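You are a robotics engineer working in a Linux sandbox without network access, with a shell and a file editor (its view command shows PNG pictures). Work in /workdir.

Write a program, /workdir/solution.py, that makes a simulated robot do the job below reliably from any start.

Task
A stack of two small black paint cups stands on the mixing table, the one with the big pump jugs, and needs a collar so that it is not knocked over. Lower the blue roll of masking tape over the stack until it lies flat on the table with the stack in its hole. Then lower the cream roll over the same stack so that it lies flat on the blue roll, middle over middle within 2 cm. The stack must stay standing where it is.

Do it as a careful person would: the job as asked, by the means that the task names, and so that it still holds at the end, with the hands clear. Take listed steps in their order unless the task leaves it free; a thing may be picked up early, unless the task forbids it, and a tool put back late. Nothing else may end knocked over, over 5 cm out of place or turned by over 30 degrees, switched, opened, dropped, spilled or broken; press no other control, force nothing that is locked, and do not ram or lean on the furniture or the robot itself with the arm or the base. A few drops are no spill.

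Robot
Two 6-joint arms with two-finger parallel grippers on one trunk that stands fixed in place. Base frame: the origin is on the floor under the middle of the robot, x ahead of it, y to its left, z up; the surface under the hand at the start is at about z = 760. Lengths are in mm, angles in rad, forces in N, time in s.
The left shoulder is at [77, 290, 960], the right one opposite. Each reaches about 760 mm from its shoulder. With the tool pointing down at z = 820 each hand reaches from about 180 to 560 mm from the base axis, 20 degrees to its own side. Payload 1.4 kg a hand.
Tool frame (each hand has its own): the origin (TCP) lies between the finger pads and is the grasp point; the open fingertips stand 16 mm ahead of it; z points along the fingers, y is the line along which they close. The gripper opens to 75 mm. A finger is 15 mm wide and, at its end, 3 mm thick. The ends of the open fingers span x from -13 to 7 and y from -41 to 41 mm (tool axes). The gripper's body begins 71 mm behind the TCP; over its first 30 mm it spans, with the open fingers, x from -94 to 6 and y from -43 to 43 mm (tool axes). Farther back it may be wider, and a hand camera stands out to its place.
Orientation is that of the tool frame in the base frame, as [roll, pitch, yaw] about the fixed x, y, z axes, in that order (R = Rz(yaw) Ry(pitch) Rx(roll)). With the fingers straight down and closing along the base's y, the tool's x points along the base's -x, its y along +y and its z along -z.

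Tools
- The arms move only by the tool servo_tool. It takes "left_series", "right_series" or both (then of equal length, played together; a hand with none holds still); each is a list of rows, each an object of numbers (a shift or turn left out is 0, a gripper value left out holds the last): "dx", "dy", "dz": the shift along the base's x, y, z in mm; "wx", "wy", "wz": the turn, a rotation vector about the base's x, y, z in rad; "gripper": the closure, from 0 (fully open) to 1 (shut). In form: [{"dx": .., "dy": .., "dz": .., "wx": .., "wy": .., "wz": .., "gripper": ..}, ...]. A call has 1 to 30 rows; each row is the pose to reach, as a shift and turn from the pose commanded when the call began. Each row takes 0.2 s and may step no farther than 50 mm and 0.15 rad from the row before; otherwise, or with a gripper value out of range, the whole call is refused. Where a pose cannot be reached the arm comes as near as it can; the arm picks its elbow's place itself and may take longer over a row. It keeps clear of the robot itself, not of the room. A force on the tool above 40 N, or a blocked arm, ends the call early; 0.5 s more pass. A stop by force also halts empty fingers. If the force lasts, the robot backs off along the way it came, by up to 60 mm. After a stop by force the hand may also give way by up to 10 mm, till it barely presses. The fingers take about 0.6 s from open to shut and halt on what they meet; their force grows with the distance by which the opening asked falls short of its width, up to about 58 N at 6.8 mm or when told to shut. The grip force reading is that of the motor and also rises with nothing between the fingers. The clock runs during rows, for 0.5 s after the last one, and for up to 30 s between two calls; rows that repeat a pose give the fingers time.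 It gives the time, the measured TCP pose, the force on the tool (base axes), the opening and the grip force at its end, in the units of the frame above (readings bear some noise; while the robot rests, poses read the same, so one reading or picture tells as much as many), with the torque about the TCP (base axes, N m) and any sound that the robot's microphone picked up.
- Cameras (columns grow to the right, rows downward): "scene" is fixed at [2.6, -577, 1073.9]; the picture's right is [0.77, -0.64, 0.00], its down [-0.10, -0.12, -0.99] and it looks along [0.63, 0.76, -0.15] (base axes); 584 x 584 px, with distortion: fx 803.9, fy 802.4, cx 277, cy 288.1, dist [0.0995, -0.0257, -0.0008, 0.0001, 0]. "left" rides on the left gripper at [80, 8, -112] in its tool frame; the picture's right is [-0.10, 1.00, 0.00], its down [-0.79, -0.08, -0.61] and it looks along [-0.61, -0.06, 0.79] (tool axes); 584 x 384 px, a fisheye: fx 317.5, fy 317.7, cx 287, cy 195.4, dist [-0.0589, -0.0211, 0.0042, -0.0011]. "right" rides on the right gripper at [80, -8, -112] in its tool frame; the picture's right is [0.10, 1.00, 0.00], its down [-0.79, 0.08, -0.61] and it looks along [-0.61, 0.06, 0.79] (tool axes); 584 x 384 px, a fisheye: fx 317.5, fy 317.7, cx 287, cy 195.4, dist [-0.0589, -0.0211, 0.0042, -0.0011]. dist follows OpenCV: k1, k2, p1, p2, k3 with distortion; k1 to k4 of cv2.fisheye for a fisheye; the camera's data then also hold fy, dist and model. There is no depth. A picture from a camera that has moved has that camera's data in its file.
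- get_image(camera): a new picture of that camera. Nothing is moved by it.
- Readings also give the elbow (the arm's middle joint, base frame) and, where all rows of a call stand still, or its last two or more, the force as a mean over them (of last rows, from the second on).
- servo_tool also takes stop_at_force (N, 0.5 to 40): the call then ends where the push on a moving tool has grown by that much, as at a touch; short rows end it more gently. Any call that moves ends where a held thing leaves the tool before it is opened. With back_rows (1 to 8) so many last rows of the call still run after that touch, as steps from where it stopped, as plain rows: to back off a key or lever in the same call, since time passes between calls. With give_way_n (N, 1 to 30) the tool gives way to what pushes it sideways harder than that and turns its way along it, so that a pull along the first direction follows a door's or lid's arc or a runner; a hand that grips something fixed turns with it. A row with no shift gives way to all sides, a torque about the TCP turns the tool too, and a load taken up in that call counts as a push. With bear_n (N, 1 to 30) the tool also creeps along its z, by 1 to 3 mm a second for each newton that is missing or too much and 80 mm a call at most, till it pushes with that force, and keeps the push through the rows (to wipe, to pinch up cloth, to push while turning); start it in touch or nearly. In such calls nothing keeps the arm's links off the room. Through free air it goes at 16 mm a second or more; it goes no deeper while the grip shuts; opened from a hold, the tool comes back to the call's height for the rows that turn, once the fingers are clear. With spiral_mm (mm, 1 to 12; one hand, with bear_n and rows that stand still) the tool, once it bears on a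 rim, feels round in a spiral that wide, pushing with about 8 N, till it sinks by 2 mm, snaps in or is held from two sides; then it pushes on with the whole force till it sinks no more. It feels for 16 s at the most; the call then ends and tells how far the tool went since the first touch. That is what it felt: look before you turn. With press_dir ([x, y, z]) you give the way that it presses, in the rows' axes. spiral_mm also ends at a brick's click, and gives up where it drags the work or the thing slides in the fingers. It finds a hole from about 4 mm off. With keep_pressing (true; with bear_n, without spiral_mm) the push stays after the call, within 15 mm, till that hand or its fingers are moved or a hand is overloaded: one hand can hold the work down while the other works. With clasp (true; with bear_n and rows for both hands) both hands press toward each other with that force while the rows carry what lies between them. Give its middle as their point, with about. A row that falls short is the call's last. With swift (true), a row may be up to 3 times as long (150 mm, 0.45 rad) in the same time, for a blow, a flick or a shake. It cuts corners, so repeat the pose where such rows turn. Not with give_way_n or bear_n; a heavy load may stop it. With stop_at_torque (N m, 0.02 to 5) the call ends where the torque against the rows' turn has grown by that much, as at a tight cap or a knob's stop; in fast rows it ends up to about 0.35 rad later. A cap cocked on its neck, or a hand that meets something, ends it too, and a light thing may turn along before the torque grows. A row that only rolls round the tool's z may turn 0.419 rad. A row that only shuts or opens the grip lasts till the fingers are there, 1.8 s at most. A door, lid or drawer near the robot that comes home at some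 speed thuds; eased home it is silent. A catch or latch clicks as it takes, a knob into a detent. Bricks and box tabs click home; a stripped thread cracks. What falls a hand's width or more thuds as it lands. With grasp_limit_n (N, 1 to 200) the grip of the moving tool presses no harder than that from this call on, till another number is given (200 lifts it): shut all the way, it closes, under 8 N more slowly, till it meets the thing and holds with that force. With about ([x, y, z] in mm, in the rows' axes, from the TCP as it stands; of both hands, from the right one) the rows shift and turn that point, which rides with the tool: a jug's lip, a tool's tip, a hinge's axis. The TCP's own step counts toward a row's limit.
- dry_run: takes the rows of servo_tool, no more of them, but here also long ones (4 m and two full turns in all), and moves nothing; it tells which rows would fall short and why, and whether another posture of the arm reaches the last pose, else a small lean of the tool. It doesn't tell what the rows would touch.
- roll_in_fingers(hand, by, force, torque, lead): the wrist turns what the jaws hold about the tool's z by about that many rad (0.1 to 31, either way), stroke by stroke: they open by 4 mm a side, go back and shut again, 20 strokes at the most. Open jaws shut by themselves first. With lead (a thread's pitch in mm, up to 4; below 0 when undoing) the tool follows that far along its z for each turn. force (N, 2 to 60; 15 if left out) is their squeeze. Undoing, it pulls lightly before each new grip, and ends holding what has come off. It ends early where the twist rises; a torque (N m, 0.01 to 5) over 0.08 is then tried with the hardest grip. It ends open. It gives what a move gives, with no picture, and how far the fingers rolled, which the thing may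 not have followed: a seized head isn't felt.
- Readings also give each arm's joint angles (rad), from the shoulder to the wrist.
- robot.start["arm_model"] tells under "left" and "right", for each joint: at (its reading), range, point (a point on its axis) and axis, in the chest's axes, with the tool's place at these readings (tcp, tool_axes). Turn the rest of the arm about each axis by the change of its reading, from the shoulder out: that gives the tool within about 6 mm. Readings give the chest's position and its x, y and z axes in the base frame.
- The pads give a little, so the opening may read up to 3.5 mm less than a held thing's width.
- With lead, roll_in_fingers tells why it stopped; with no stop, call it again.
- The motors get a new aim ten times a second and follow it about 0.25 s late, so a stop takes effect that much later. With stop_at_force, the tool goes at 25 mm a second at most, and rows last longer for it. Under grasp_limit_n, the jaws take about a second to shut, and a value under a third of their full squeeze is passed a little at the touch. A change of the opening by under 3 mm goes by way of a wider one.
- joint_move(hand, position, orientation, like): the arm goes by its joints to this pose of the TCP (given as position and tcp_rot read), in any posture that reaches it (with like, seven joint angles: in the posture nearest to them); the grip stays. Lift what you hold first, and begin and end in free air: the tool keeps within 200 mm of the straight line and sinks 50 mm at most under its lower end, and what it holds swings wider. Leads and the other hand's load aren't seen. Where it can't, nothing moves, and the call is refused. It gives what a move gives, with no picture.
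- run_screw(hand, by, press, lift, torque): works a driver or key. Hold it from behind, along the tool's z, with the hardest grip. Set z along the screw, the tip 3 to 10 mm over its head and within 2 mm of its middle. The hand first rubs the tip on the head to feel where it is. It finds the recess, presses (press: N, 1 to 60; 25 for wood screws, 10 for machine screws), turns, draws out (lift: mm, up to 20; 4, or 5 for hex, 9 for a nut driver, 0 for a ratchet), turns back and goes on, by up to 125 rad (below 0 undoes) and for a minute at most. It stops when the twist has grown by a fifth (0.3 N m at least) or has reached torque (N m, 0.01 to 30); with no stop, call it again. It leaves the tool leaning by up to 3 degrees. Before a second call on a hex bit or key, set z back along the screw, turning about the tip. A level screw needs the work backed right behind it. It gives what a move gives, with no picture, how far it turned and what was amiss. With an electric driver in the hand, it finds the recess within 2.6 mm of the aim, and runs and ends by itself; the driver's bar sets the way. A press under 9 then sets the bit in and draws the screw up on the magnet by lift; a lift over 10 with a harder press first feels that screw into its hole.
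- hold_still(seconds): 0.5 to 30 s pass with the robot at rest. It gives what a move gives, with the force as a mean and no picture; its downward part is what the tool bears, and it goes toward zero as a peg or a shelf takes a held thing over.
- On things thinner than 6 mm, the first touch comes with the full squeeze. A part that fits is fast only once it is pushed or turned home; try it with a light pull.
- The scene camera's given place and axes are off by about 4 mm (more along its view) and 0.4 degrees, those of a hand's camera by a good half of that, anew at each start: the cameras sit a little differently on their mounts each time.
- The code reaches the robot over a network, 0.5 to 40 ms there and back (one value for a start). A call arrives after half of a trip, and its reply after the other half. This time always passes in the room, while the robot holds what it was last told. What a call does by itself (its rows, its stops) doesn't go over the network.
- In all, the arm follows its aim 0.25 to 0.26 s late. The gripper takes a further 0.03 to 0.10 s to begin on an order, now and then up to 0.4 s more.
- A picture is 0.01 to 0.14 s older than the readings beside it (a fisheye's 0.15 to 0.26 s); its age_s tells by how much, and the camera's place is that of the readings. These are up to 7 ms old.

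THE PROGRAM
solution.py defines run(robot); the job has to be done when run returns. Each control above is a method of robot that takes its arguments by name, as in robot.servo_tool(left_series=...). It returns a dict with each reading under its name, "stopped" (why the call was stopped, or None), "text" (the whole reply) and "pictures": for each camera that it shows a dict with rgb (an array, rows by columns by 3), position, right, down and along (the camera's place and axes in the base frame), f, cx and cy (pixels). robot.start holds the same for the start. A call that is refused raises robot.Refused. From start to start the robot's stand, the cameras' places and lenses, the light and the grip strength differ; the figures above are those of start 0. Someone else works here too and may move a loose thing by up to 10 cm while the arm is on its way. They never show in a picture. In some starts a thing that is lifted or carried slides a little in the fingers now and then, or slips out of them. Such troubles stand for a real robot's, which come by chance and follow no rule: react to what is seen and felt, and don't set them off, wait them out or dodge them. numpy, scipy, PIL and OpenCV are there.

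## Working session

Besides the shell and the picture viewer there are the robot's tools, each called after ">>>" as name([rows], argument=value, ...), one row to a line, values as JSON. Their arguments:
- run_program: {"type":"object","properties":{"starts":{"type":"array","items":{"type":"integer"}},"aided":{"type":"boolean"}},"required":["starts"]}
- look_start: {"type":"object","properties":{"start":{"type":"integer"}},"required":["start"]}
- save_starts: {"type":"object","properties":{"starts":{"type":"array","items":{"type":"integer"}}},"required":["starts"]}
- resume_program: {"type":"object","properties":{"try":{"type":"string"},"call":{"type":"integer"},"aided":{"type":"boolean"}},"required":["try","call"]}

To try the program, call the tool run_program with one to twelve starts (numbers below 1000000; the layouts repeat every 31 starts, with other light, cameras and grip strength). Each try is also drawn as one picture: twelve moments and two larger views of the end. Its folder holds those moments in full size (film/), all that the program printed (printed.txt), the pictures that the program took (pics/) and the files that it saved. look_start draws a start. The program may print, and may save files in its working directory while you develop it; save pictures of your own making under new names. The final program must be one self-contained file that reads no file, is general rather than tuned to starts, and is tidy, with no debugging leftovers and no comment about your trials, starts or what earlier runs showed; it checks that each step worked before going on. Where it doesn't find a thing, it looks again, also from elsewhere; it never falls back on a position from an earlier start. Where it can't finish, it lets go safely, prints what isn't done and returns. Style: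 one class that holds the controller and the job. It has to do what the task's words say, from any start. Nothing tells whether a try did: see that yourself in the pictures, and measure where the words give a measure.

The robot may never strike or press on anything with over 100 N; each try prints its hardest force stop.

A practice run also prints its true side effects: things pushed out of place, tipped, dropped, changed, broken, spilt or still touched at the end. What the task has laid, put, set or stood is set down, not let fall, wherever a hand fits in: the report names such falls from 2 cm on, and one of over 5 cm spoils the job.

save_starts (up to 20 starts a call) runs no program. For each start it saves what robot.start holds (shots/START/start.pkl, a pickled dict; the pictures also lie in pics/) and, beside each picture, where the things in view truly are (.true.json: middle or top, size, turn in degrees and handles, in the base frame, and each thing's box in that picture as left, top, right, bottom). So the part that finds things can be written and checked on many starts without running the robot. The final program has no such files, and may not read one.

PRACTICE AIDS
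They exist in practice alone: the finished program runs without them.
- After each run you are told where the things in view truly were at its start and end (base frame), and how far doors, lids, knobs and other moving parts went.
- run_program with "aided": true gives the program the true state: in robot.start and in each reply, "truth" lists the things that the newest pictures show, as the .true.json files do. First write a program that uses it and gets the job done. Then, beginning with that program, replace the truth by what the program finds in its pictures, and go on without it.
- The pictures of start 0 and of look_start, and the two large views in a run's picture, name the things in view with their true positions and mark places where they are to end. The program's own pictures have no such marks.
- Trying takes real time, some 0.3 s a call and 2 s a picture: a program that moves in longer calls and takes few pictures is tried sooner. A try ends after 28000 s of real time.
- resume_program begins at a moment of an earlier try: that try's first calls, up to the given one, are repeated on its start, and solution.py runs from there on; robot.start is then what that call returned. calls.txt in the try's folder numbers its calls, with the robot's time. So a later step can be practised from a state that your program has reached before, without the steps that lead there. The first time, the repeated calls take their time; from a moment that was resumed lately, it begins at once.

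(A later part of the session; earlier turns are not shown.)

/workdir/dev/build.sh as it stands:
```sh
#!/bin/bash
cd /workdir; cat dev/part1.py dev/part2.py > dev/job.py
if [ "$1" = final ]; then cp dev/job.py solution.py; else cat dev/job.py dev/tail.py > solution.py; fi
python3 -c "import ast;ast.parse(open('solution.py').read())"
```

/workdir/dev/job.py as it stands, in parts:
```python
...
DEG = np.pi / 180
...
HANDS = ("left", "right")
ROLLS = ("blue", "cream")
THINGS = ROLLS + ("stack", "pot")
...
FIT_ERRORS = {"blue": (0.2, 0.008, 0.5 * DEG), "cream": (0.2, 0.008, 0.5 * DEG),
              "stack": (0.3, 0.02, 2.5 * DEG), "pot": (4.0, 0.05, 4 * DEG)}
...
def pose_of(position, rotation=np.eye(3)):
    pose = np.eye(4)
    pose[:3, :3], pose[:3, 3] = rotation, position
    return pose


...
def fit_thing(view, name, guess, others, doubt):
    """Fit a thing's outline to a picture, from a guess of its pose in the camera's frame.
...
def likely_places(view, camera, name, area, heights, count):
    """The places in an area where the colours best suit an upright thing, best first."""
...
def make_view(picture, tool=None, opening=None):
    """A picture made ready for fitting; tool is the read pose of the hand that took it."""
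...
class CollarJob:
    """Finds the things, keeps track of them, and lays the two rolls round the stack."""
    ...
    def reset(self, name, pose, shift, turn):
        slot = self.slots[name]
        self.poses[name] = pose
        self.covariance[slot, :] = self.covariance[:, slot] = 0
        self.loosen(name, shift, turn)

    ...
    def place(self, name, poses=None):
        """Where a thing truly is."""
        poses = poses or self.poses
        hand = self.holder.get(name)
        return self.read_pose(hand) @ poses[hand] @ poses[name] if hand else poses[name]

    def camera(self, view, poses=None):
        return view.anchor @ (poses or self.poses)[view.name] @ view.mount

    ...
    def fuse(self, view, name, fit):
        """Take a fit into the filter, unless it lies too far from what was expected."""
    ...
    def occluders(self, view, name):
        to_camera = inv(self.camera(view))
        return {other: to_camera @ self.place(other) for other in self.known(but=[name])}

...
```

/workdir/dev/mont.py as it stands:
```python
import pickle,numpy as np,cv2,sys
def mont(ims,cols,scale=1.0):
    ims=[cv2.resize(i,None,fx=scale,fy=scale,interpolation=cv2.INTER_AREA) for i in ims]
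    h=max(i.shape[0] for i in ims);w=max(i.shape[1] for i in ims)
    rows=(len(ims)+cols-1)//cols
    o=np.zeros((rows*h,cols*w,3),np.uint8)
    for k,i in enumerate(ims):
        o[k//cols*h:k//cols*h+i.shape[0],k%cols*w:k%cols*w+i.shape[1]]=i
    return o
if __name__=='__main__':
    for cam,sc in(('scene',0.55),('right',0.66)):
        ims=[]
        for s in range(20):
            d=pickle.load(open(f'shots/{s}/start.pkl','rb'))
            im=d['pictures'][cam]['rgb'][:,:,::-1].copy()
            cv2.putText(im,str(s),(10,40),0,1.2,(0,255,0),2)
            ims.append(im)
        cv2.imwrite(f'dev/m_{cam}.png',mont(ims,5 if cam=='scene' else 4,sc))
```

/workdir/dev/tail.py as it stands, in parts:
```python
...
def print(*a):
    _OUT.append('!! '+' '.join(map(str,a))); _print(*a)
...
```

>>> resume_program(try="007_start0", call=44, aided=true)

```text
start 0: the program ran to its end; ended at 71 s after 20 calls; force stops 0; side effects: none; picture: runs/010_start0/film.png
truly, at the start (base frame, mm): masking tape middle [590.0, -10.0, 788.0], turned -90.0 degrees; mixing table top [665.0, -531.0, 760.0], turned -90.0 degrees; masking tape middle [620.0, 110.0, 788.0], turned -90.0 degrees; cup lid middle [440.0, -100.0, 809.0], turned -90.0 degrees; small cup of olive paint middle [440.0, -100.0, 796.0], turned -90.0 degrees; cup lid middle [440.0, -100.0, 784.0], turned -90.0 degrees; small cup of olive paint middle [440.0, -100.0, 771.0], turned -90.0 degrees; wide brush middle [583.0, -164.0, 873.0], turned -2.0 degrees; round brush middle [633.0, -137.0, 872.0], turned -122.0 degrees; flat brush middle [631.0, -194.0, 872.0], turned 119.0 degrees; brush pot middle [615.0, -165.0, 815.0], turned -90.0 degrees; small canvas middle [620.0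, 50.0, 768.0], turned 0.0 degrees; stir stick middle [535.0, -390.0, 761.0], turned -88.0 degrees; mixing cup of coral paint middle [600.0, -360.0, 775.0], turned 67.0 degrees; mixing cup of blue paint middle [660.0, -280.0, 775.0], turned -12.0 degrees
truly, at the end (base frame, mm): masking tape middle [445.0, -94.0, 772.0], turned -122.0 degrees; masking tape middle [620.0, 110.0, 788.0], turned -90.0 degrees; cup lid middle [445.0, -107.0, 809.0], turned -88.0 degrees; small cup of olive paint middle [445.0, -107.0, 796.0], turned -88.0 degrees; cup lid middle [441.0, -101.0, 784.0], turned -90.0 degrees; small cup of olive paint middle [441.0, -101.0, 771.0], turned -90.0 degrees; wide brush middle [583.0, -164.0, 873.0], turned -2.0 degrees; round brush middle [633.0, -137.0, 872.0], turned -122.0 degrees; brush pot middle [615.0, -165.0, 815.0], turned -90.0 degrees; small canvas middle [620.0, 50.0, 768.0], turned 0.0 degrees; flat brush middle [631.0, -194.0, 872.0], turned 119.0 degrees; mixing cup of blue paint middle [660.0, -280.0, 775.0], turned -12.0 degrees; portion cup middle [760.0, -40.0, 775.0], turned 4.0 degrees; cup lid middle [765.0, -130.0, 791.0], turned -167.0 degrees; mixing cup of coral paint middle [600.0, -360.0, 775.0], turned 67.0 degrees; spare cup of teal paint middle [765.0, -130.0, 775.0], turned -167.0 degrees
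start (51.5, [422.5, -49.6, 789.6], 18.2, 57.8) [([445.0, -94.0, 773.0], 1), ([440.0, -100.0, 796.0], 0), ([440.0, -100.0, 771.0], 0)]
open (54.9, [422.2, -50.5, 789.4], 23.5, 0.0) [([445.0, -94.0, 772.0], 0), ([441.0, -101.0, 771.0], 0), ([445.0, -107.0, 796.0], 0)]
wait (56.5, [422.2, -50.5, 789.4], 23.5, 0.0) [([445.0, -94.0, 772.0], 0), ([441.0, -101.0, 771.0], 0), ([445.0, -107.0, 796.0], 0)]
up (57.6, [418.4, -53.2, 797.3], 23.5, 0.1) [([445.0, -94.0, 772.0], 0), ([441.0, -101.0, 771.0], 0), ([445.0, -107.0, 796.0], 0)]
up (58.8, [418.8, -53.5, 811.9], 23.5, 0.1) [([445.0, -94.0, 772.0], 0), ([445.0, -107.0, 796.0], 0), ([441.0, -101.0, 771.0], 0)]
up (59.9, [419.2, -53.1, 856.8], 23.5, 0.1) [([445.0, -94.0, 772.0], 0), ([445.0, -107.0, 796.0], 0), ([441.0, -101.0, 771.0], 0)]
24.5 61.1 24.3
26 62.4 26.0
28 63.6 28.3
30 64.8 30.3
34 66.0 33.9
30 66.9 29.8
28 68.1 27.9
27 69.3 27.1
26 70.6 26.0
```

```bash
cd /workdir; ls runs/008_start0/pics | head -30; python3 - <<'E'
import cv2,glob,sys,numpy as np
sys.path.insert(0,'dev')
from mont import mont
fs=sorted(glob.glob('runs/008_start0/pics/*right*.png'))
ims=[]
for f in fs[:7][1:]:
    im=cv2.imread(f)[::-1,::-1]
    im=(255*(im/255.)**.6).astype(np.uint8)[130:330,170:440]
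    im=cv2.resize(im,None,fx=2.2,fy=2.2,interpolation=cv2.INTER_CUBIC); cv2.putText(im,f[-14:],(5,25),0,.8,(0,255,255),2); ims.append(im)
cv2.imwrite('dev/show.png',mont(ims,3,1))
E
```

```text
054_right.json
054_right.png
057_right.json
057_right.png
059_right.json
059_right.png
061_right.json
061_right.png
063_right.json
063_right.png
066_right.json
066_right.png
068_right.json
068_right.png
070_right.json
070_right.png
072_right.json
072_right.png
074_right.json
074_right.png
076_right.json
076_right.png
079_right.json
079_right.png
081_right.json
081_right.png
```

View /workdir/dev/show.png

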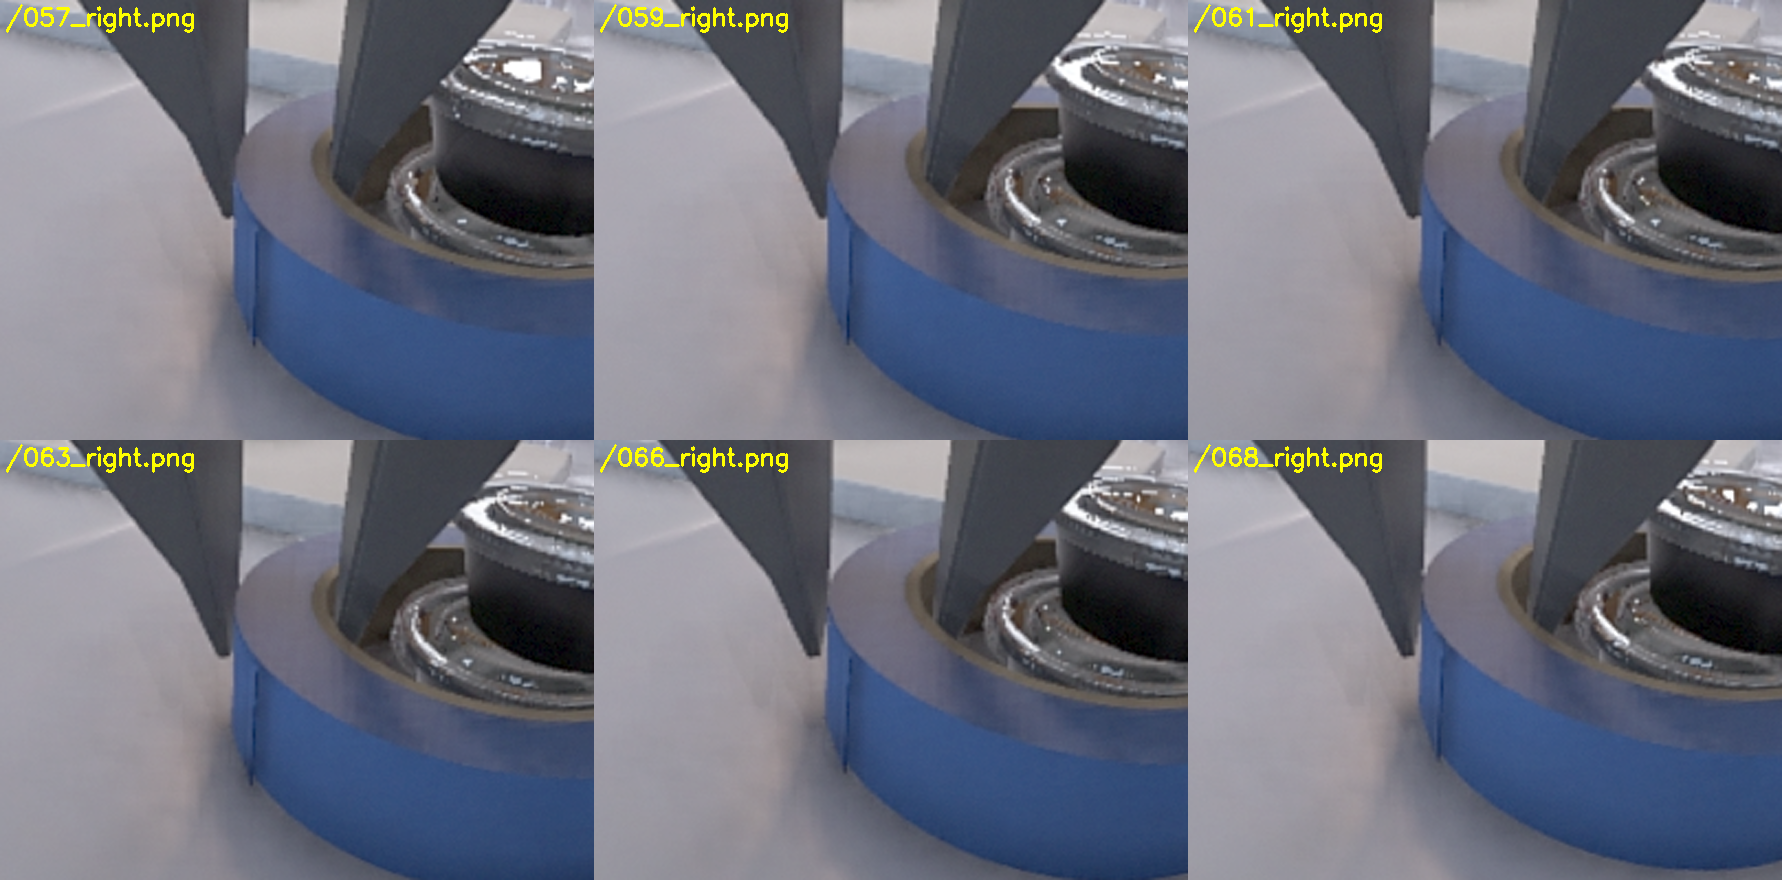

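```bash
cd /workdir; ls runs/009_start0/film; cat > solution.py <<'E'
def run(robot):
    def tr(tag,r=None):
        t=robot.get_image(camera='right')['truth']
        print(tag, r and (r['t'],r['right_position'],r['right_grip_width'],r['right_gripper_force']),[(x['centre'],x['tilt']) for x in t if 'olive' in x['name'] or x['name']=='masking tape' and x['centre'][0]<500])
    r=robot.servo_tool(right_series=[{'gripper':1-26/75}]); tr('open',r)
E
```

```text
00_50s.png
01_50s.png
02_50s.png
03_56s.png
04_56s.png
05_56s.png
06_56s.png
07_56s.png
08_56s.png
09_56s.png
10_56s.png
11_56s.png
```

>>> resume_program(try="007_start0", call=44, aided=true)

```text
start 0: the program ran to its end; ended at 52 s after 2 calls; force stops 0; side effects: none; picture: runs/011_start0/film.png
truly, at the start (base frame, mm): masking tape middle [590.0, -10.0, 788.0], turned -90.0 degrees; mixing table top [665.0, -531.0, 760.0], turned -90.0 degrees; masking tape middle [620.0, 110.0, 788.0], turned -90.0 degrees; cup lid middle [440.0, -100.0, 809.0], turned -90.0 degrees; small cup of olive paint middle [440.0, -100.0, 796.0], turned -90.0 degrees; cup lid middle [440.0, -100.0, 784.0], turned -90.0 degrees; small cup of olive paint middle [440.0, -100.0, 771.0], turned -90.0 degrees; wide brush middle [583.0, -164.0, 873.0], turned -2.0 degrees; round brush middle [633.0, -137.0, 872.0], turned -122.0 degrees; flat brush middle [631.0, -194.0, 872.0], turned 119.0 degrees; brush pot middle [615.0, -165.0, 815.0], turned -90.0 degrees; small canvas middle [620.0, 50.0, 768.0], turned 0.0 degrees; stir stick middle [535.0, -390.0, 761.0], turned -88.0 degrees; mixing cup of coral paint middle [600.0, -360.0, 775.0], turned 67.0 degrees; mixing cup of blue paint middle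 [660.0, -280.0, 775.0], turned -12.0 degrees
truly, at the end (base frame, mm): masking tape middle [445.0, -94.0, 772.0], turned -122.0 degrees; masking tape middle [620.0, 110.0, 788.0], turned -90.0 degrees; cup lid middle [441.0, -101.0, 784.0], turned -90.0 degrees; small cup of olive paint middle [441.0, -101.0, 771.0], turned -90.0 degrees; small cup of olive paint middle [445.0, -106.0, 796.0], turned -88.0 degrees; cup lid middle [445.0, -106.0, 809.0], turned -88.0 degrees; wide brush middle [583.0, -164.0, 873.0], turned -2.0 degrees; brush pot middle [615.0, -165.0, 815.0], turned -90.0 degrees; small canvas middle [620.0, 50.0, 768.0], turned 0.0 degrees; round brush middle [633.0, -137.0, 872.0], turned -122.0 degrees; flat brush middle [631.0, -194.0, 872.0], turned 119.0 degrees; mixing cup of blue paint middle [660.0, -280.0, 775.0], turned -12.0 degrees; portion cup middle [760.0, -40.0, 775.0], turned 4.0 degrees; cup lid middle [765.0, -130.0, 791.0], turned -167.0 degrees; spare cup of teal paint middle [765.0, -130.0, 775.0], turned -167.0 degrees; mixing cup of coral paint middle [600.0, -360.0, 775.0], turned 67.0 degrees
open (52.4, [422.4, -49.5, 789.6], 26.4, 0.0) [([445.0, -94.0, 772.0], 0), ([441.0, -101.0, 771.0], 0), ([445.0, -106.0, 796.0], 0)]
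```

```bash
cd /workdir; cat > solution.py <<'E'
def run(robot):
    def tr(tag,r=None):
        t=robot.get_image(camera='right')['truth']
        print(tag, r and (r['t'],r['right_position'],r['right_grip_width'],r['right_gripper_force']),[(x['centre'],x['tilt']) for x in t if 'olive' in x['name'] or x['name']=='masking tape' and x['centre'][0]<500])
    r=robot.servo_tool(right_series=[{'gripper':1-17.5/75}]); tr('ease',r)
    r=robot.servo_tool(right_series=[{'gripper':1-22.3/75}]); tr('open',r)
E
```

```text
(no output)
```

>>> resume_program(try="007_start0", call=44, aided=true)

```text
start 0: the program ran to its end; ended at 54 s after 4 calls; force stops 0; side effects: none; picture: runs/012_start0/film.png
truly, at the start (base frame, mm): masking tape middle [590.0, -10.0, 788.0], turned -90.0 degrees; mixing table top [665.0, -531.0, 760.0], turned -90.0 degrees; masking tape middle [620.0, 110.0, 788.0], turned -90.0 degrees; cup lid middle [440.0, -100.0, 809.0], turned -90.0 degrees; small cup of olive paint middle [440.0, -100.0, 796.0], turned -90.0 degrees; cup lid middle [440.0, -100.0, 784.0], turned -90.0 degrees; small cup of olive paint middle [440.0, -100.0, 771.0], turned -90.0 degrees; wide brush middle [583.0, -164.0, 873.0], turned -2.0 degrees; round brush middle [633.0, -137.0, 872.0], turned -122.0 degrees; flat brush middle [631.0, -194.0, 872.0], turned 119.0 degrees; brush pot middle [615.0, -165.0, 815.0], turned -90.0 degrees; small canvas middle [620.0, 50.0, 768.0], turned 0.0 degrees; stir stick middle [535.0, -390.0, 761.0], turned -88.0 degrees; mixing cup of coral paint middle [600.0, -360.0, 775.0], turned 67.0 degrees; mixing cup of blue paint middle [660.0, -280.0, 775.0], turned -12.0 degrees
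truly, at the end (base frame, mm): masking tape middle [445.0, -94.0, 772.0], turned -122.0 degrees; masking tape middle [620.0, 110.0, 788.0], turned -90.0 degrees; cup lid middle [441.0, -102.0, 784.0], turned -90.0 degrees; small cup of olive paint middle [441.0, -102.0, 771.0], turned -90.0 degrees; small cup of olive paint middle [446.0, -107.0, 796.0], turned -87.0 degrees; cup lid middle [446.0, -107.0, 809.0], turned -87.0 degrees; wide brush middle [583.0, -164.0, 873.0], turned -2.0 degrees; brush pot middle [615.0, -165.0, 815.0], turned -90.0 degrees; small canvas middle [620.0, 50.0, 768.0], turned 0.0 degrees; round brush middle [633.0, -137.0, 872.0], turned -122.0 degrees; flat brush middle [631.0, -194.0, 872.0], turned 119.0 degrees; mixing cup of blue paint middle [660.0, -280.0, 775.0], turned -12.0 degrees; portion cup middle [760.0, -40.0, 775.0], turned 4.0 degrees; cup lid middle [765.0, -130.0, 791.0], turned -167.0 degrees; spare cup of teal paint middle [765.0, -130.0, 775.0], turned -167.0 degrees; mixing cup of coral paint middle [600.0, -360.0, 775.0], turned 67.0 degrees
ease (52.7, [422.5, -49.5, 789.6], 19.1, 10.1) [([445.0, -94.0, 773.0], 1), ([441.0, -101.0, 796.0], 0), ([440.0, -100.0, 771.0], 0)]
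open (54.0, [422.7, -49.8, 789.6], 22.1, 0.1) [([445.0, -94.0, 772.0], 0), ([441.0, -102.0, 771.0], 0), ([446.0, -107.0, 796.0], 0)]
```

```bash
cd /workdir; cat > solution.py <<'E'
import numpy as np
def run(robot):
    o=np.array([-0.848,0.53])
    def roll():
        t=robot.get_image(camera='right')['truth']
        c=[x['centre'] for x in t if x['name']=='masking tape' and x['centre'][1]<80][0]
        return np.array(c[:2])
    def mv(d,dz=0,n=3,g=None):
        return robot.servo_tool(right_series=[dict(dx=o[0]*d*k/n,dy=o[1]*d*k/n,dz=dz*k/n,**({} if g is None else {'gripper':1-g/75})) for k in list(range(1,n+1))+[n]])
    def grip(w,**k): return robot.servo_tool(right_series=[{'gripper':1-w/75}],**k)
    mv(0,45); mv(-60,0,g=10); mv(0,-45); 
    push=12
    for a,b,kw in ((10,14.5,{}),(10,17,{}),(10,20,{}),(0,5,{}),(10,12,{}),(10,15,dict(grasp_limit_n=2))):
        grip(a,**kw); p=roll(); r0=mv(-push,0,n=6); p0=roll(); r=grip(b); p1=roll()
        print(a,b,kw,'pushed',(p-p0)@o,'then',(p0-p1)@o,r0['right_grip_width'],r['right_grip_width'],round(r['t']-r0['t'],1),r['right_position'])
        push=(p0-p1)@o+(8 if (a,b)==(10,20) else 3)
E
```

```text
(no output)
```

>>> resume_program(try="007_start0", call=14, aided=true)

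```text
start 0: the program ran to its end; ended at 48 s after 39 calls; force stops 0; side effects: none; picture: runs/013_start0/film.png
truly, at the start (base frame, mm): masking tape middle [590.0, -10.0, 788.0], turned -90.0 degrees; mixing table top [665.0, -531.0, 760.0], turned -90.0 degrees; masking tape middle [620.0, 110.0, 788.0], turned -90.0 degrees; cup lid middle [440.0, -100.0, 809.0], turned -90.0 degrees; small cup of olive paint middle [440.0, -100.0, 796.0], turned -90.0 degrees; cup lid middle [440.0, -100.0, 784.0], turned -90.0 degrees; small cup of olive paint middle [440.0, -100.0, 771.0], turned -90.0 degrees; wide brush middle [583.0, -164.0, 873.0], turned -2.0 degrees; round brush middle [633.0, -137.0, 872.0], turned -122.0 degrees; flat brush middle [631.0, -194.0, 872.0], turned 119.0 degrees; brush pot middle [615.0, -165.0, 815.0], turned -90.0 degrees; small canvas middle [620.0, 50.0, 768.0], turned 0.0 degrees; stir stick middle [535.0, -390.0, 761.0], turned -88.0 degrees; mixing cup of coral paint middle [600.0, -360.0, 775.0], turned 67.0 degrees; mixing cup of blue paint middle [660.0, -280.0, 775.0], turned -12.0 degrees
truly, at the end (base frame, mm): masking tape middle [593.0, -8.0, 788.0], turned -90.0 degrees; mixing table top [665.0, -531.0, 760.0], turned -90.0 degrees; masking tape middle [622.0, 112.0, 788.0], turned -89.0 degrees; small canvas middle [623.0, 52.0, 768.0], turned 0.0 degrees; round brush middle [633.0, -137.0, 872.0], turned -122.0 degrees; brush pot middle [615.0, -165.0, 815.0], turned -90.0 degrees; wide brush middle [583.0, -164.0, 873.0], turned -2.0 degrees; portion cup middle [760.0, -40.0, 775.0], turned 4.0 degrees; small cup of olive paint middle [440.0, -100.0, 796.0], turned -90.0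 degrees; cup lid middle [440.0, -100.0, 809.0], turned -90.0 degrees; cup lid middle [440.0, -100.0, 784.0], turned -90.0 degrees; small cup of olive paint middle [440.0, -100.0, 771.0], turned -90.0 degrees; flat brush middle [631.0, -194.0, 872.0], turned 119.0 degrees; portion cup middle [775.0, 40.0, 775.0], turned 94.0 degrees; cup lid middle [765.0, -130.0, 791.0], turned -167.0 degrees; spare cup of teal paint middle [765.0, -130.0, 775.0], turned -167.0 degrees
10 14.5 {} pushed 0.0 then 0.0 10.0 13.8 0.9 [595.6, -10.4, 801.4]
10 17 {} pushed 0.0 then 0.0 10.2 16.8 1.0 [598.9, -12.6, 804.7]
10 20 {} pushed 0.0 then 0.0 10.2 19.7 0.9 [600.3, -14.0, 804.3]
0 5 {} pushed 0.0 then 0.0 0.0 6.0 1.3 [601.4, -16.1, 803.6]
10 12 {} pushed 0.0 then 0.0 10.1 12.3 1.2 [600.4, -19.3, 798.9]
10 15 {'grasp_limit_n': 2} pushed 0.0 then 0.0 10.0 15.0 1.0 [602.9, -19.9, 802.0]
```

```bash
cd /workdir; python3 - <<'E'
import cv2,glob,sys,numpy as np
sys.path.insert(0,'dev')
from mont import mont
fs=sorted(glob.glob('runs/013_start0/pics/*right*.png')); print(len(fs))
ims=[]
for f in [fs[k] for k in (1,2,3,9,14,18)]:
    im=cv2.imread(f)[::-1,::-1]
    im=(255*(im/255.)**.7).astype(np.uint8)[130:330,170:440]
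    im=cv2.resize(im,None,fx=2,fy=2,interpolation=cv2.INTER_CUBIC); cv2.putText(im,f[-14:],(5,25),0,.8,(0,255,255),2); ims.append(im)
cv2.imwrite('dev/show.png',mont(ims,3,1))
E
```

```text
19
```

View /workdir/dev/show.png

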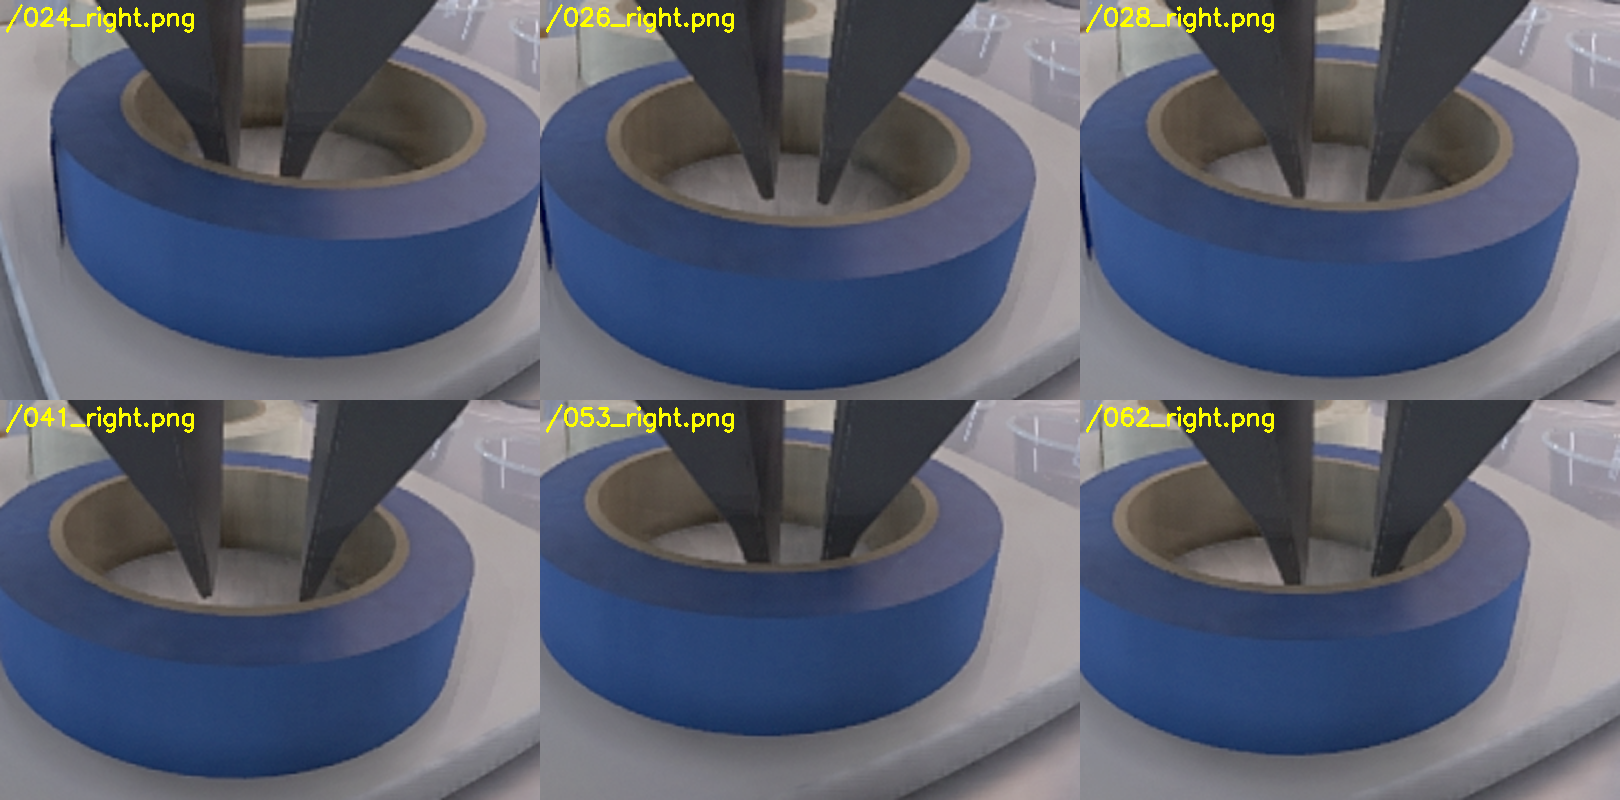

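```bash
cd /workdir; cat > solution.py <<'E'
import numpy as np
def run(robot):
    o=np.array([-0.848,0.53])
    def roll():
        t=robot.get_image(camera='right')['truth']
        c=[x['centre'] for x in t if x['name']=='masking tape' and x['centre'][1]<80][0]
        return np.array(c[:2])
    def mv(d,dz=0,n=3,g=None):
        r=robot.servo_tool(right_series=[dict(dx=o[0]*d*k/n,dy=o[1]*d*k/n,dz=dz*k/n,**({} if g is None else {'gripper':1-g/75})) for k in list(range(1,n+1))+[n]])
        if 'reach' in r['text']: print('REACH')
        return r
    def grip(w,**k): return robot.servo_tool(right_series=[{'gripper':1-w/75}],**k)
    mv(0,40); mv(-30,0,g=10); mv(0,-36); 
    push=16
    for a,b,kw in ((10,14.5,{}),(10,17,{}),(10,12,{}),(0,5,{})):
        grip(a,**kw); p=roll(); r0=mv(push,0,n=6); p0=roll(); r=grip(b); p1=roll()
        print(a,b,kw,'pushed',(p0-p)@o,'then',(p1-p0)@o,r0['right_grip_width'],r['right_grip_width'],round(r['t']-r0['t'],1),r['right_position'])
        push=(p1-p0)@o+(8 if (a,b)==(10,12) else 3)
E
```

```text
(no output)
```

>>> resume_program(try="007_start0", call=14, aided=true)

```text
start 0: the program ran to its end; ended at 41 s after 27 calls; force stops 0; side effects: none; picture: runs/014_start0/film.png
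truly, at the start (base frame, mm): masking tape middle [590.0, -10.0, 788.0], turned -90.0 degrees; mixing table top [665.0, -531.0, 760.0], turned -90.0 degrees; masking tape middle [620.0, 110.0, 788.0], turned -90.0 degrees; cup lid middle [440.0, -100.0, 809.0], turned -90.0 degrees; small cup of olive paint middle [440.0, -100.0, 796.0], turned -90.0 degrees; cup lid middle [440.0, -100.0, 784.0], turned -90.0 degrees; small cup of olive paint middle [440.0, -100.0, 771.0], turned -90.0 degrees; wide brush middle [583.0, -164.0, 873.0], turned -2.0 degrees; round brush middle [633.0, -137.0, 872.0], turned -122.0 degrees; flat brush middle [631.0, -194.0, 872.0], turned 119.0 degrees; brush pot middle [615.0, -165.0, 815.0], turned -90.0 degrees; small canvas middle [620.0, 50.0, 768.0], turned 0.0 degrees; stir stick middle [535.0, -390.0, 761.0], turned -88.0 degrees; mixing cup of coral paint middle [600.0, -360.0, 775.0], turned 67.0 degrees; mixing cup of blue paint middle [660.0, -280.0, 775.0], turned -12.0 degrees
truly, at the end (base frame, mm): masking tape middle [562.0, 1.0, 788.0], turned -98.0 degrees; mixing table top [665.0, -531.0, 760.0], turned -90.0 degrees; masking tape middle [619.0, 111.0, 788.0], turned -91.0 degrees; small canvas middle [618.0, 51.0, 768.0], turned -1.0 degrees; small cup of olive paint middle [440.0, -100.0, 796.0], turned -90.0 degrees; cup lid middle [440.0, -100.0, 784.0], turned -90.0 degrees; cup lid middle [440.0, -100.0, 809.0], turned -90.0 degrees; small cup of olive paint middle [440.0, -100.0, 771.0], turned -90.0 degrees; round brush middle [633.0, -137.0, 872.0], turned -122.0 degrees; brush pot middle [615.0, -165.0, 815.0], turned -90.0 degrees; wide brush middle [583.0, -164.0, 873.0], turned -2.0 degrees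; portion cup middle [760.0, -40.0, 775.0], turned 4.0 degrees; flat brush middle [631.0, -194.0, 872.0], turned 119.0 degrees; portion cup middle [775.0, 40.0, 775.0], turned 94.0 degrees; portion cup middle [760.0, 120.0, 775.0], turned 139.0 degrees; cup lid middle [765.0, -130.0, 791.0], turned -167.0 degrees
10 14.5 {} pushed 6.996 then 3.074 10.2 15.0 0.9 [563.2, 8.1, 798.0]
10 17 {} pushed 3.074 then 3.604 9.8 16.5 1.0 [558.9, 11.1, 798.5]
10 12 {} pushed 1.696 then 2.7560000000000002 9.5 11.8 1.2 [553.5, 13.7, 798.0]
0 5 {} pushed 0.848 then 7.526 0.0 6.2 1.3 [543.3, 18.4, 798.0]
```

```bash
cd /workdir; cat > solution.py <<'E'
def run(robot):
    def tr(tag,r=None):
        t=robot.get_image(camera='right')['truth']
        print(tag, r and (r['t'],r['right_position'],r['right_grip_width'],r['right_gripper_force']),[(x['centre'],x['tilt']) for x in t if 'olive' in x['name'] or x['name']=='masking tape' and x['centre'][0]<500])
    r=robot.servo_tool(right_series=[{'gripper':1}]*4,grasp_limit_n=1); tr('ease',r)
    r=robot.hold_still(seconds=1); tr('wait',r)
    r=robot.servo_tool(right_series=[{'gripper':1-23.5/75}]); tr('open',r)
E
```

```text
(no output)
```

>>> resume_program(try="007_start0", call=44, aided=true)

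```text
start 0: the program ran to its end; ended at 56 s after 6 calls; force stops 0; side effects: none; picture: runs/015_start0/film.png
truly, at the start (base frame, mm): masking tape middle [590.0, -10.0, 788.0], turned -90.0 degrees; mixing table top [665.0, -531.0, 760.0], turned -90.0 degrees; masking tape middle [620.0, 110.0, 788.0], turned -90.0 degrees; cup lid middle [440.0, -100.0, 809.0], turned -90.0 degrees; small cup of olive paint middle [440.0, -100.0, 796.0], turned -90.0 degrees; cup lid middle [440.0, -100.0, 784.0], turned -90.0 degrees; small cup of olive paint middle [440.0, -100.0, 771.0], turned -90.0 degrees; wide brush middle [583.0, -164.0, 873.0], turned -2.0 degrees; round brush middle [633.0, -137.0, 872.0], turned -122.0 degrees; flat brush middle [631.0, -194.0, 872.0], turned 119.0 degrees; brush pot middle [615.0, -165.0, 815.0], turned -90.0 degrees; small canvas middle [620.0, 50.0, 768.0], turned 0.0 degrees; stir stick middle [535.0, -390.0, 761.0], turned -88.0 degrees; mixing cup of coral paint middle [600.0, -360.0, 775.0], turned 67.0 degrees; mixing cup of blue paint middle [660.0, -280.0, 775.0], turned -12.0 degrees
truly, at the end (base frame, mm): masking tape middle [445.0, -93.0, 772.0], turned -122.0 degrees; masking tape middle [620.0, 110.0, 788.0], turned -90.0 degrees; cup lid middle [441.0, -102.0, 784.0], turned -90.0 degrees; small cup of olive paint middle [441.0, -102.0, 771.0], turned -90.0 degrees; small cup of olive paint middle [446.0, -108.0, 796.0], turned -87.0 degrees; cup lid middle [446.0, -108.0, 809.0], turned -87.0 degrees; wide brush middle [583.0, -164.0, 873.0], turned -2.0 degrees; brush pot middle [615.0, -165.0, 815.0], turned -90.0 degrees; small canvas middle [620.0, 50.0, 768.0],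 turned 0.0 degrees; round brush middle [633.0, -137.0, 872.0], turned -122.0 degrees; flat brush middle [631.0, -194.0, 872.0], turned 119.0 degrees; mixing cup of blue paint middle [660.0, -280.0, 775.0], turned -12.0 degrees; portion cup middle [760.0, -40.0, 775.0], turned 4.0 degrees; cup lid middle [765.0, -130.0, 791.0], turned -167.0 degrees; spare cup of teal paint middle [765.0, -130.0, 775.0], turned -167.0 degrees; mixing cup of coral paint middle [600.0, -360.0, 775.0], turned 67.0 degrees
ease (52.8, [422.4, -49.5, 789.6], 19.3, 5.8) [([445.0, -94.0, 773.0], 1), ([441.0, -101.0, 796.0], 0), ([440.0, -100.0, 771.0], 0)]
wait (54.4, [422.3, -49.3, 789.6], 19.3, 5.2) [([445.0, -94.0, 773.0], 1), ([441.0, -101.0, 796.0], 0), ([440.0, -100.0, 771.0], 0)]
open (55.8, [422.7, -49.8, 789.6], 21.8, 0.1) [([445.0, -93.0, 772.0], 0), ([441.0, -102.0, 771.0], 0), ([446.0, -108.0, 796.0], 0)]
```

```bash
cd /workdir; dev/build.sh; python3 dev/t2.py; python3 - <<'E'
import pickle
L=pickle.load(open('runs/004_start2/log.pkl','rb'))
for k,(tag,r) in enumerate(L):
    print(k,tag,list(r['pictures']) , r.get('right_position'),r.get('left_position'))
E
```

```text
2 0.81 1.0 [13.  8. -7.] [1.06 0.68 1.34 0.02 0.02]
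6 0.8 1.0 [  1.5 -17.6   2.9] [0.47 1.88 1.26 0.02 0.01]
8 0.89 1.0 [ -2.5 -13.1   8.3] [0.35 1.65 0.78 0.01 0.01]
20 0.81 1.0 [-9.  -9.3 -0.6] [0.65 1.2  0.85 0.01 0.01]
22 0.84 1.0 [-9.3 -9.1 -1.2] [0.58 1.15 0.8  0.01 0.01]
30 0.72 1.0 [  4.5   9.9 -11. ] [0.75 0.71 1.24 0.02 0.02]
44 0.73 0.84 [ 0.7 12.9  0.1] [0.94 0.63 0.68 0.01 0.02]
46 0.63 1.0 [1.8 8.8 1. ] [0.6  0.79 0.55 0.01 0.01]
0 start ['scene', 'right', 'left'] [314.7, -113.1, 965.6] [300.2, 144.9, 1010.0]
1 obs [] [288.0, -137.7, 928.9] [300.2, 145.1, 1010.0]
2 obs ['right'] None None
3 p0 [] [288.0, -137.7, 928.9] [408.3, 91.5, 965.6]
4 p0 ['left'] None None
5 p1 [] [287.9, -137.7, 928.9] [450.2, 94.2, 928.6]
6 p1 ['left'] None None
7 p2 [] [287.8, -137.7, 928.9] [493.0, 78.0, 896.6]
8 p2 ['left'] None None
9 p3 [] [287.8, -137.7, 928.9] [532.6, 53.0, 864.8]
10 p3 ['left'] None None
11 p4 [] [287.7, -137.7, 928.9] [559.0, 34.5, 848.9]
12 p4 ['left'] None None
13 p4 ['right'] None None
14 p4 ['scene'] None None
15 p5 [] [287.6, -137.7, 928.9] [574.3, 157.5, 834.4]
16 p5 ['left'] None None
17 p6 [] [287.6, -137.7, 928.9] [522.8, 179.4, 900.7]
18 p6 ['left'] None None
19 p7 [] [285.5, -139.2, 929.5] [369.6, 3.2, 916.6]
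20 p7 ['left'] None None
21 p8 [] [286.5, -143.8, 929.2] [377.8, -8.6, 914.2]
22 p8 ['left'] None None
23 p8 ['right'] None None
24 p8 ['scene'] None None
25 p9 [] [286.5, -138.3, 928.4] [273.5, 29.2, 945.7]
26 p9 ['left'] None None
27 lobs [] [286.5, -138.2, 928.4] [331.1, 179.6, 977.1]
28 lobs ['left'] None None
29 q0 [] [412.7, -80.1, 961.3] [331.2, 179.6, 977.2]
30 q0 ['right'] None None
31 q1 [] [413.9, -29.4, 926.8] [331.3, 179.6, 977.3]
32 q1 ['right'] None None
33 q2 [] [447.0, -17.1, 894.9] [331.4, 179.6, 977.3]
34 q2 ['right'] None None
35 q3 [] [488.1, 12.6, 865.1] [331.4, 179.6, 977.4]
36 q3 ['right'] None None
37 q4 [] [514.8, 29.9, 845.5] [331.5, 179.6, 977.4]
38 q4 ['right'] None None
39 q4 ['left'] None None
40 q4 ['scene'] None None
41 q5 [] [464.5, -5.1, 894.5] [331.5, 179.6, 977.5]
42 q5 ['right'] None None
43 q6 [] [362.6, -64.5, 896.4] [331.6, 179.6, 977.5]
44 q6 ['right'] None None
45 q7 [] [347.1, -82.1, 863.7] [331.6, 179.8, 977.6]
46 q7 ['right'] None None
47 q7 ['left'] None None
48 q7 ['scene'] None None
```

View /workdir/dev/show.png

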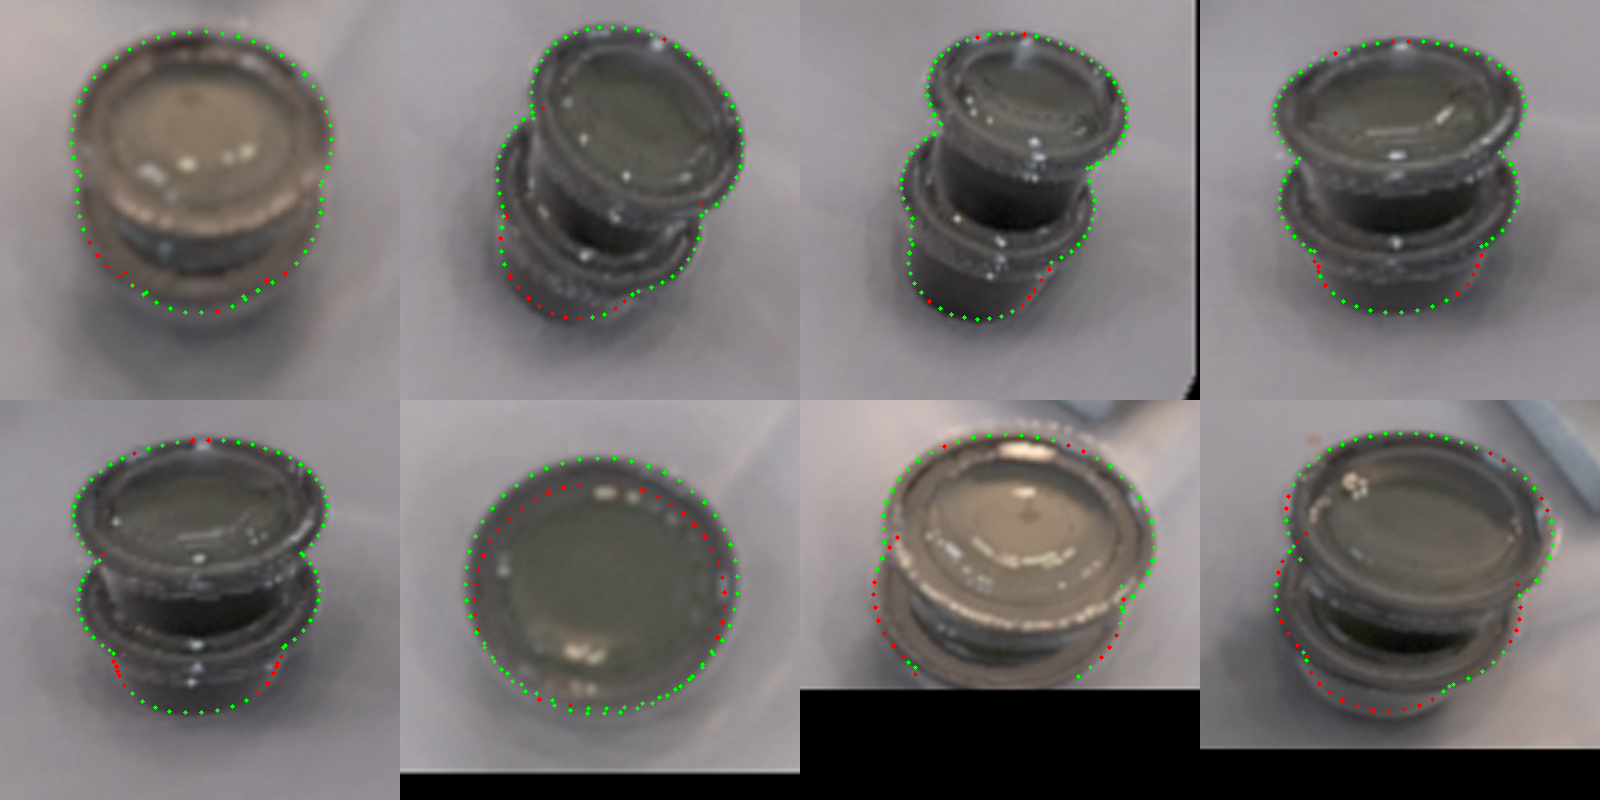

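```bash
cd /workdir; cat > dev/data.py <<'E'
"""dataset of pictures with best-known true camera pose"""
import sys,glob,json,pickle; sys.path.insert(0,'dev')
from job import *
def rd_pose(d,c): return pose_of(d[c+'_position'],Rotation.from_euler('xyz',d[c+'_tcp_rot']).as_matrix())
def split(t,prev):
    out=dict(prev)
    cups=sorted([x for x in t if 'olive' in x['name']],key=lambda x:x['centre'][2])
    for x in cups: out['low' if x['centre'][2]<783 else 'top']=(np.array(x['centre']),x['tilt'])
    for x in t:
        if x['name']=='brush pot': out['pot']=(np.array(x['centre']),x['tilt'])
    return out
def items():
    for s in range(40):
        d=pickle.load(open(f'shots/{s}/start.pkl','rb')); t=[]
        for f in glob.glob(f'shots/{s}/**/*.true.json',recursive=True):
            j=json.load(open(f)); t+=j if isinstance(j,list) else j['things']
        T=split(t,{}); x,y=T['top'][0][:2]
        lay={(440,-100):((590,-10),(620,110),(615,-165)),(390,-150):((540,-60),(570,60),(565,-215)),(390,-100):((540,-10),(570,110),(565,-165))}[(round(x),round(y))]
        T.update(blue=(np.r_[lay[0],788.4],0),cream=(np.r_[lay[1],788.4],0),pot=(np.r_[lay[2],815],0),low=(np.r_[x,y,771],0))
        for c in ('scene','left','right'):
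            yield dict(tag=f's{s}{c[0]}',camera=c,picture=d['pictures'][c],anchor=None if c=='scene' else rd_pose(d,c),opening=None if c=='scene' else 75,T=T,holder={},hands={h:(rd_pose(d,h),75) for h in HANDS},cam=None)
    for run,last in [('006_start2',50),('007_start0',999),('007_start1',58),('007_start2',999),('007_start3',999),('007_start4',999),('007_start5',4)]+[(r,999) for r in sys.argv[1:]]:
        L=pickle.load(open(f'runs/{run}/log.pkl','rb')); rd=L[0]['reply']; T=split(rd['truth'],{})
        rs=sorted([x for x in rd['truth'] if x['name']=='masking tape'],key=lambda x:x['centre'][1]); T['blue'],T['cream']=[(np.array(x['centre']),0) for x in rs]
        for e in L[1:]:
            if e['n']>last: break
            if e['kind']!='get_image': rd=e['reply']; continue
            if 'places' not in e: continue
            T=split(e['reply']['truth'],T)
            rs=[x for x in e['reply']['truth'] if x['name']=='masking tape']
            for x in rs:
                k=min(ROLLS,key=lambda k:norm(np.array(x['centre'])-(e['places'][k][:3,3]+[0,0,12] if k in e['places'] else T[k][0]))); T[k]=(np.array(x['centre']),x['tilt'])
            if T['top'][1]>3 or T['low'][1]>3 or T['blue'][1]>4:
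                if run in('007_start3','007_start4'): break
                continue
            c=e['camera']
            yield dict(tag=f"{run[1:3]}{run[-1]}.{e['n']}{c[0]}",camera=c,picture=e['reply']['pictures'][c],anchor=None if c=='scene' else e['anchor'],opening=e['opening'],T=dict(T),holder=e['holder'],hands={h:(e['tools'][h],rd[h+'_grip_width']) for h in HANDS},cam=e['cam'])
def true_pose(T,k):
    if k=='stack': return pose_of([*T['top'][0][:2],760])
    if k=='pot': return pose_of([*T['pot'][0][:2],760])
    p=T[k][0]-[0,0,12.4]
    for z in (760,776,784.8):
        if abs(p[2]-z)<.9: p[2]=z
    return pose_of(p)
class Fake:
    start=pickle.load(open('shots/0/start.pkl','rb'))
if __name__=='__main__':
    out=[]
    for it in items():
        v=make_view(it['picture'],it['anchor'],it['opening']); v.name=it['camera']
        J=CollarJob(Fake()); 
        if it['cam'] is not None: J.poses[v.name]=inv(v.anchor)@it['cam']@inv(v.mount)
        for k in THINGS: J.reset(k,true_pose(it['T'],k),{'stack':1.5,'pot':.5}.get(k,.35),(2 if k in it['holder'] else .1)*DEG)
        got=[]
        for k in ('blue','cream','stack'):
            C=J.camera(v); oth=J.occluders(v,k); P=J.place(k)[:3,3]
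            gs=[P]+likely_places(v,C,k,((P[0]-45,P[0]+45),(P[1]-45,P[1]+45)),P[2]+np.array([-15,0,15]),3)
            fs=[fit_thing(v,k,inv(C)@pose_of(g),oth,np.array([8,8,8,3*DEG,3*DEG])) for g in gs]
            fs=[f for f in fs if f and f.support>.66 and f.share>(.5 if k=='stack' else .3)]
            if fs:
                f=max(fs,key=lambda f:f.support)
                if k=='stack':   # bearing only
                    FIT_ERRORS['stack']=(1.5,.2,20*DEG)
                if J.fuse(v,k,f): got.append(k)
        it['cam']=J.camera(v); it['got']=got; out.append(it)
    pickle.dump(out,open('dev/data.pkl','wb')); print(len(out),sum(len(i['got'])==3 for i in out),sum(len(i['got'])==2 for i in out))
E
time python3 dev/data.py
```

```text
326 60 180
real	6m17.401s
user	5m36.601s
sys	0m2.566s
```

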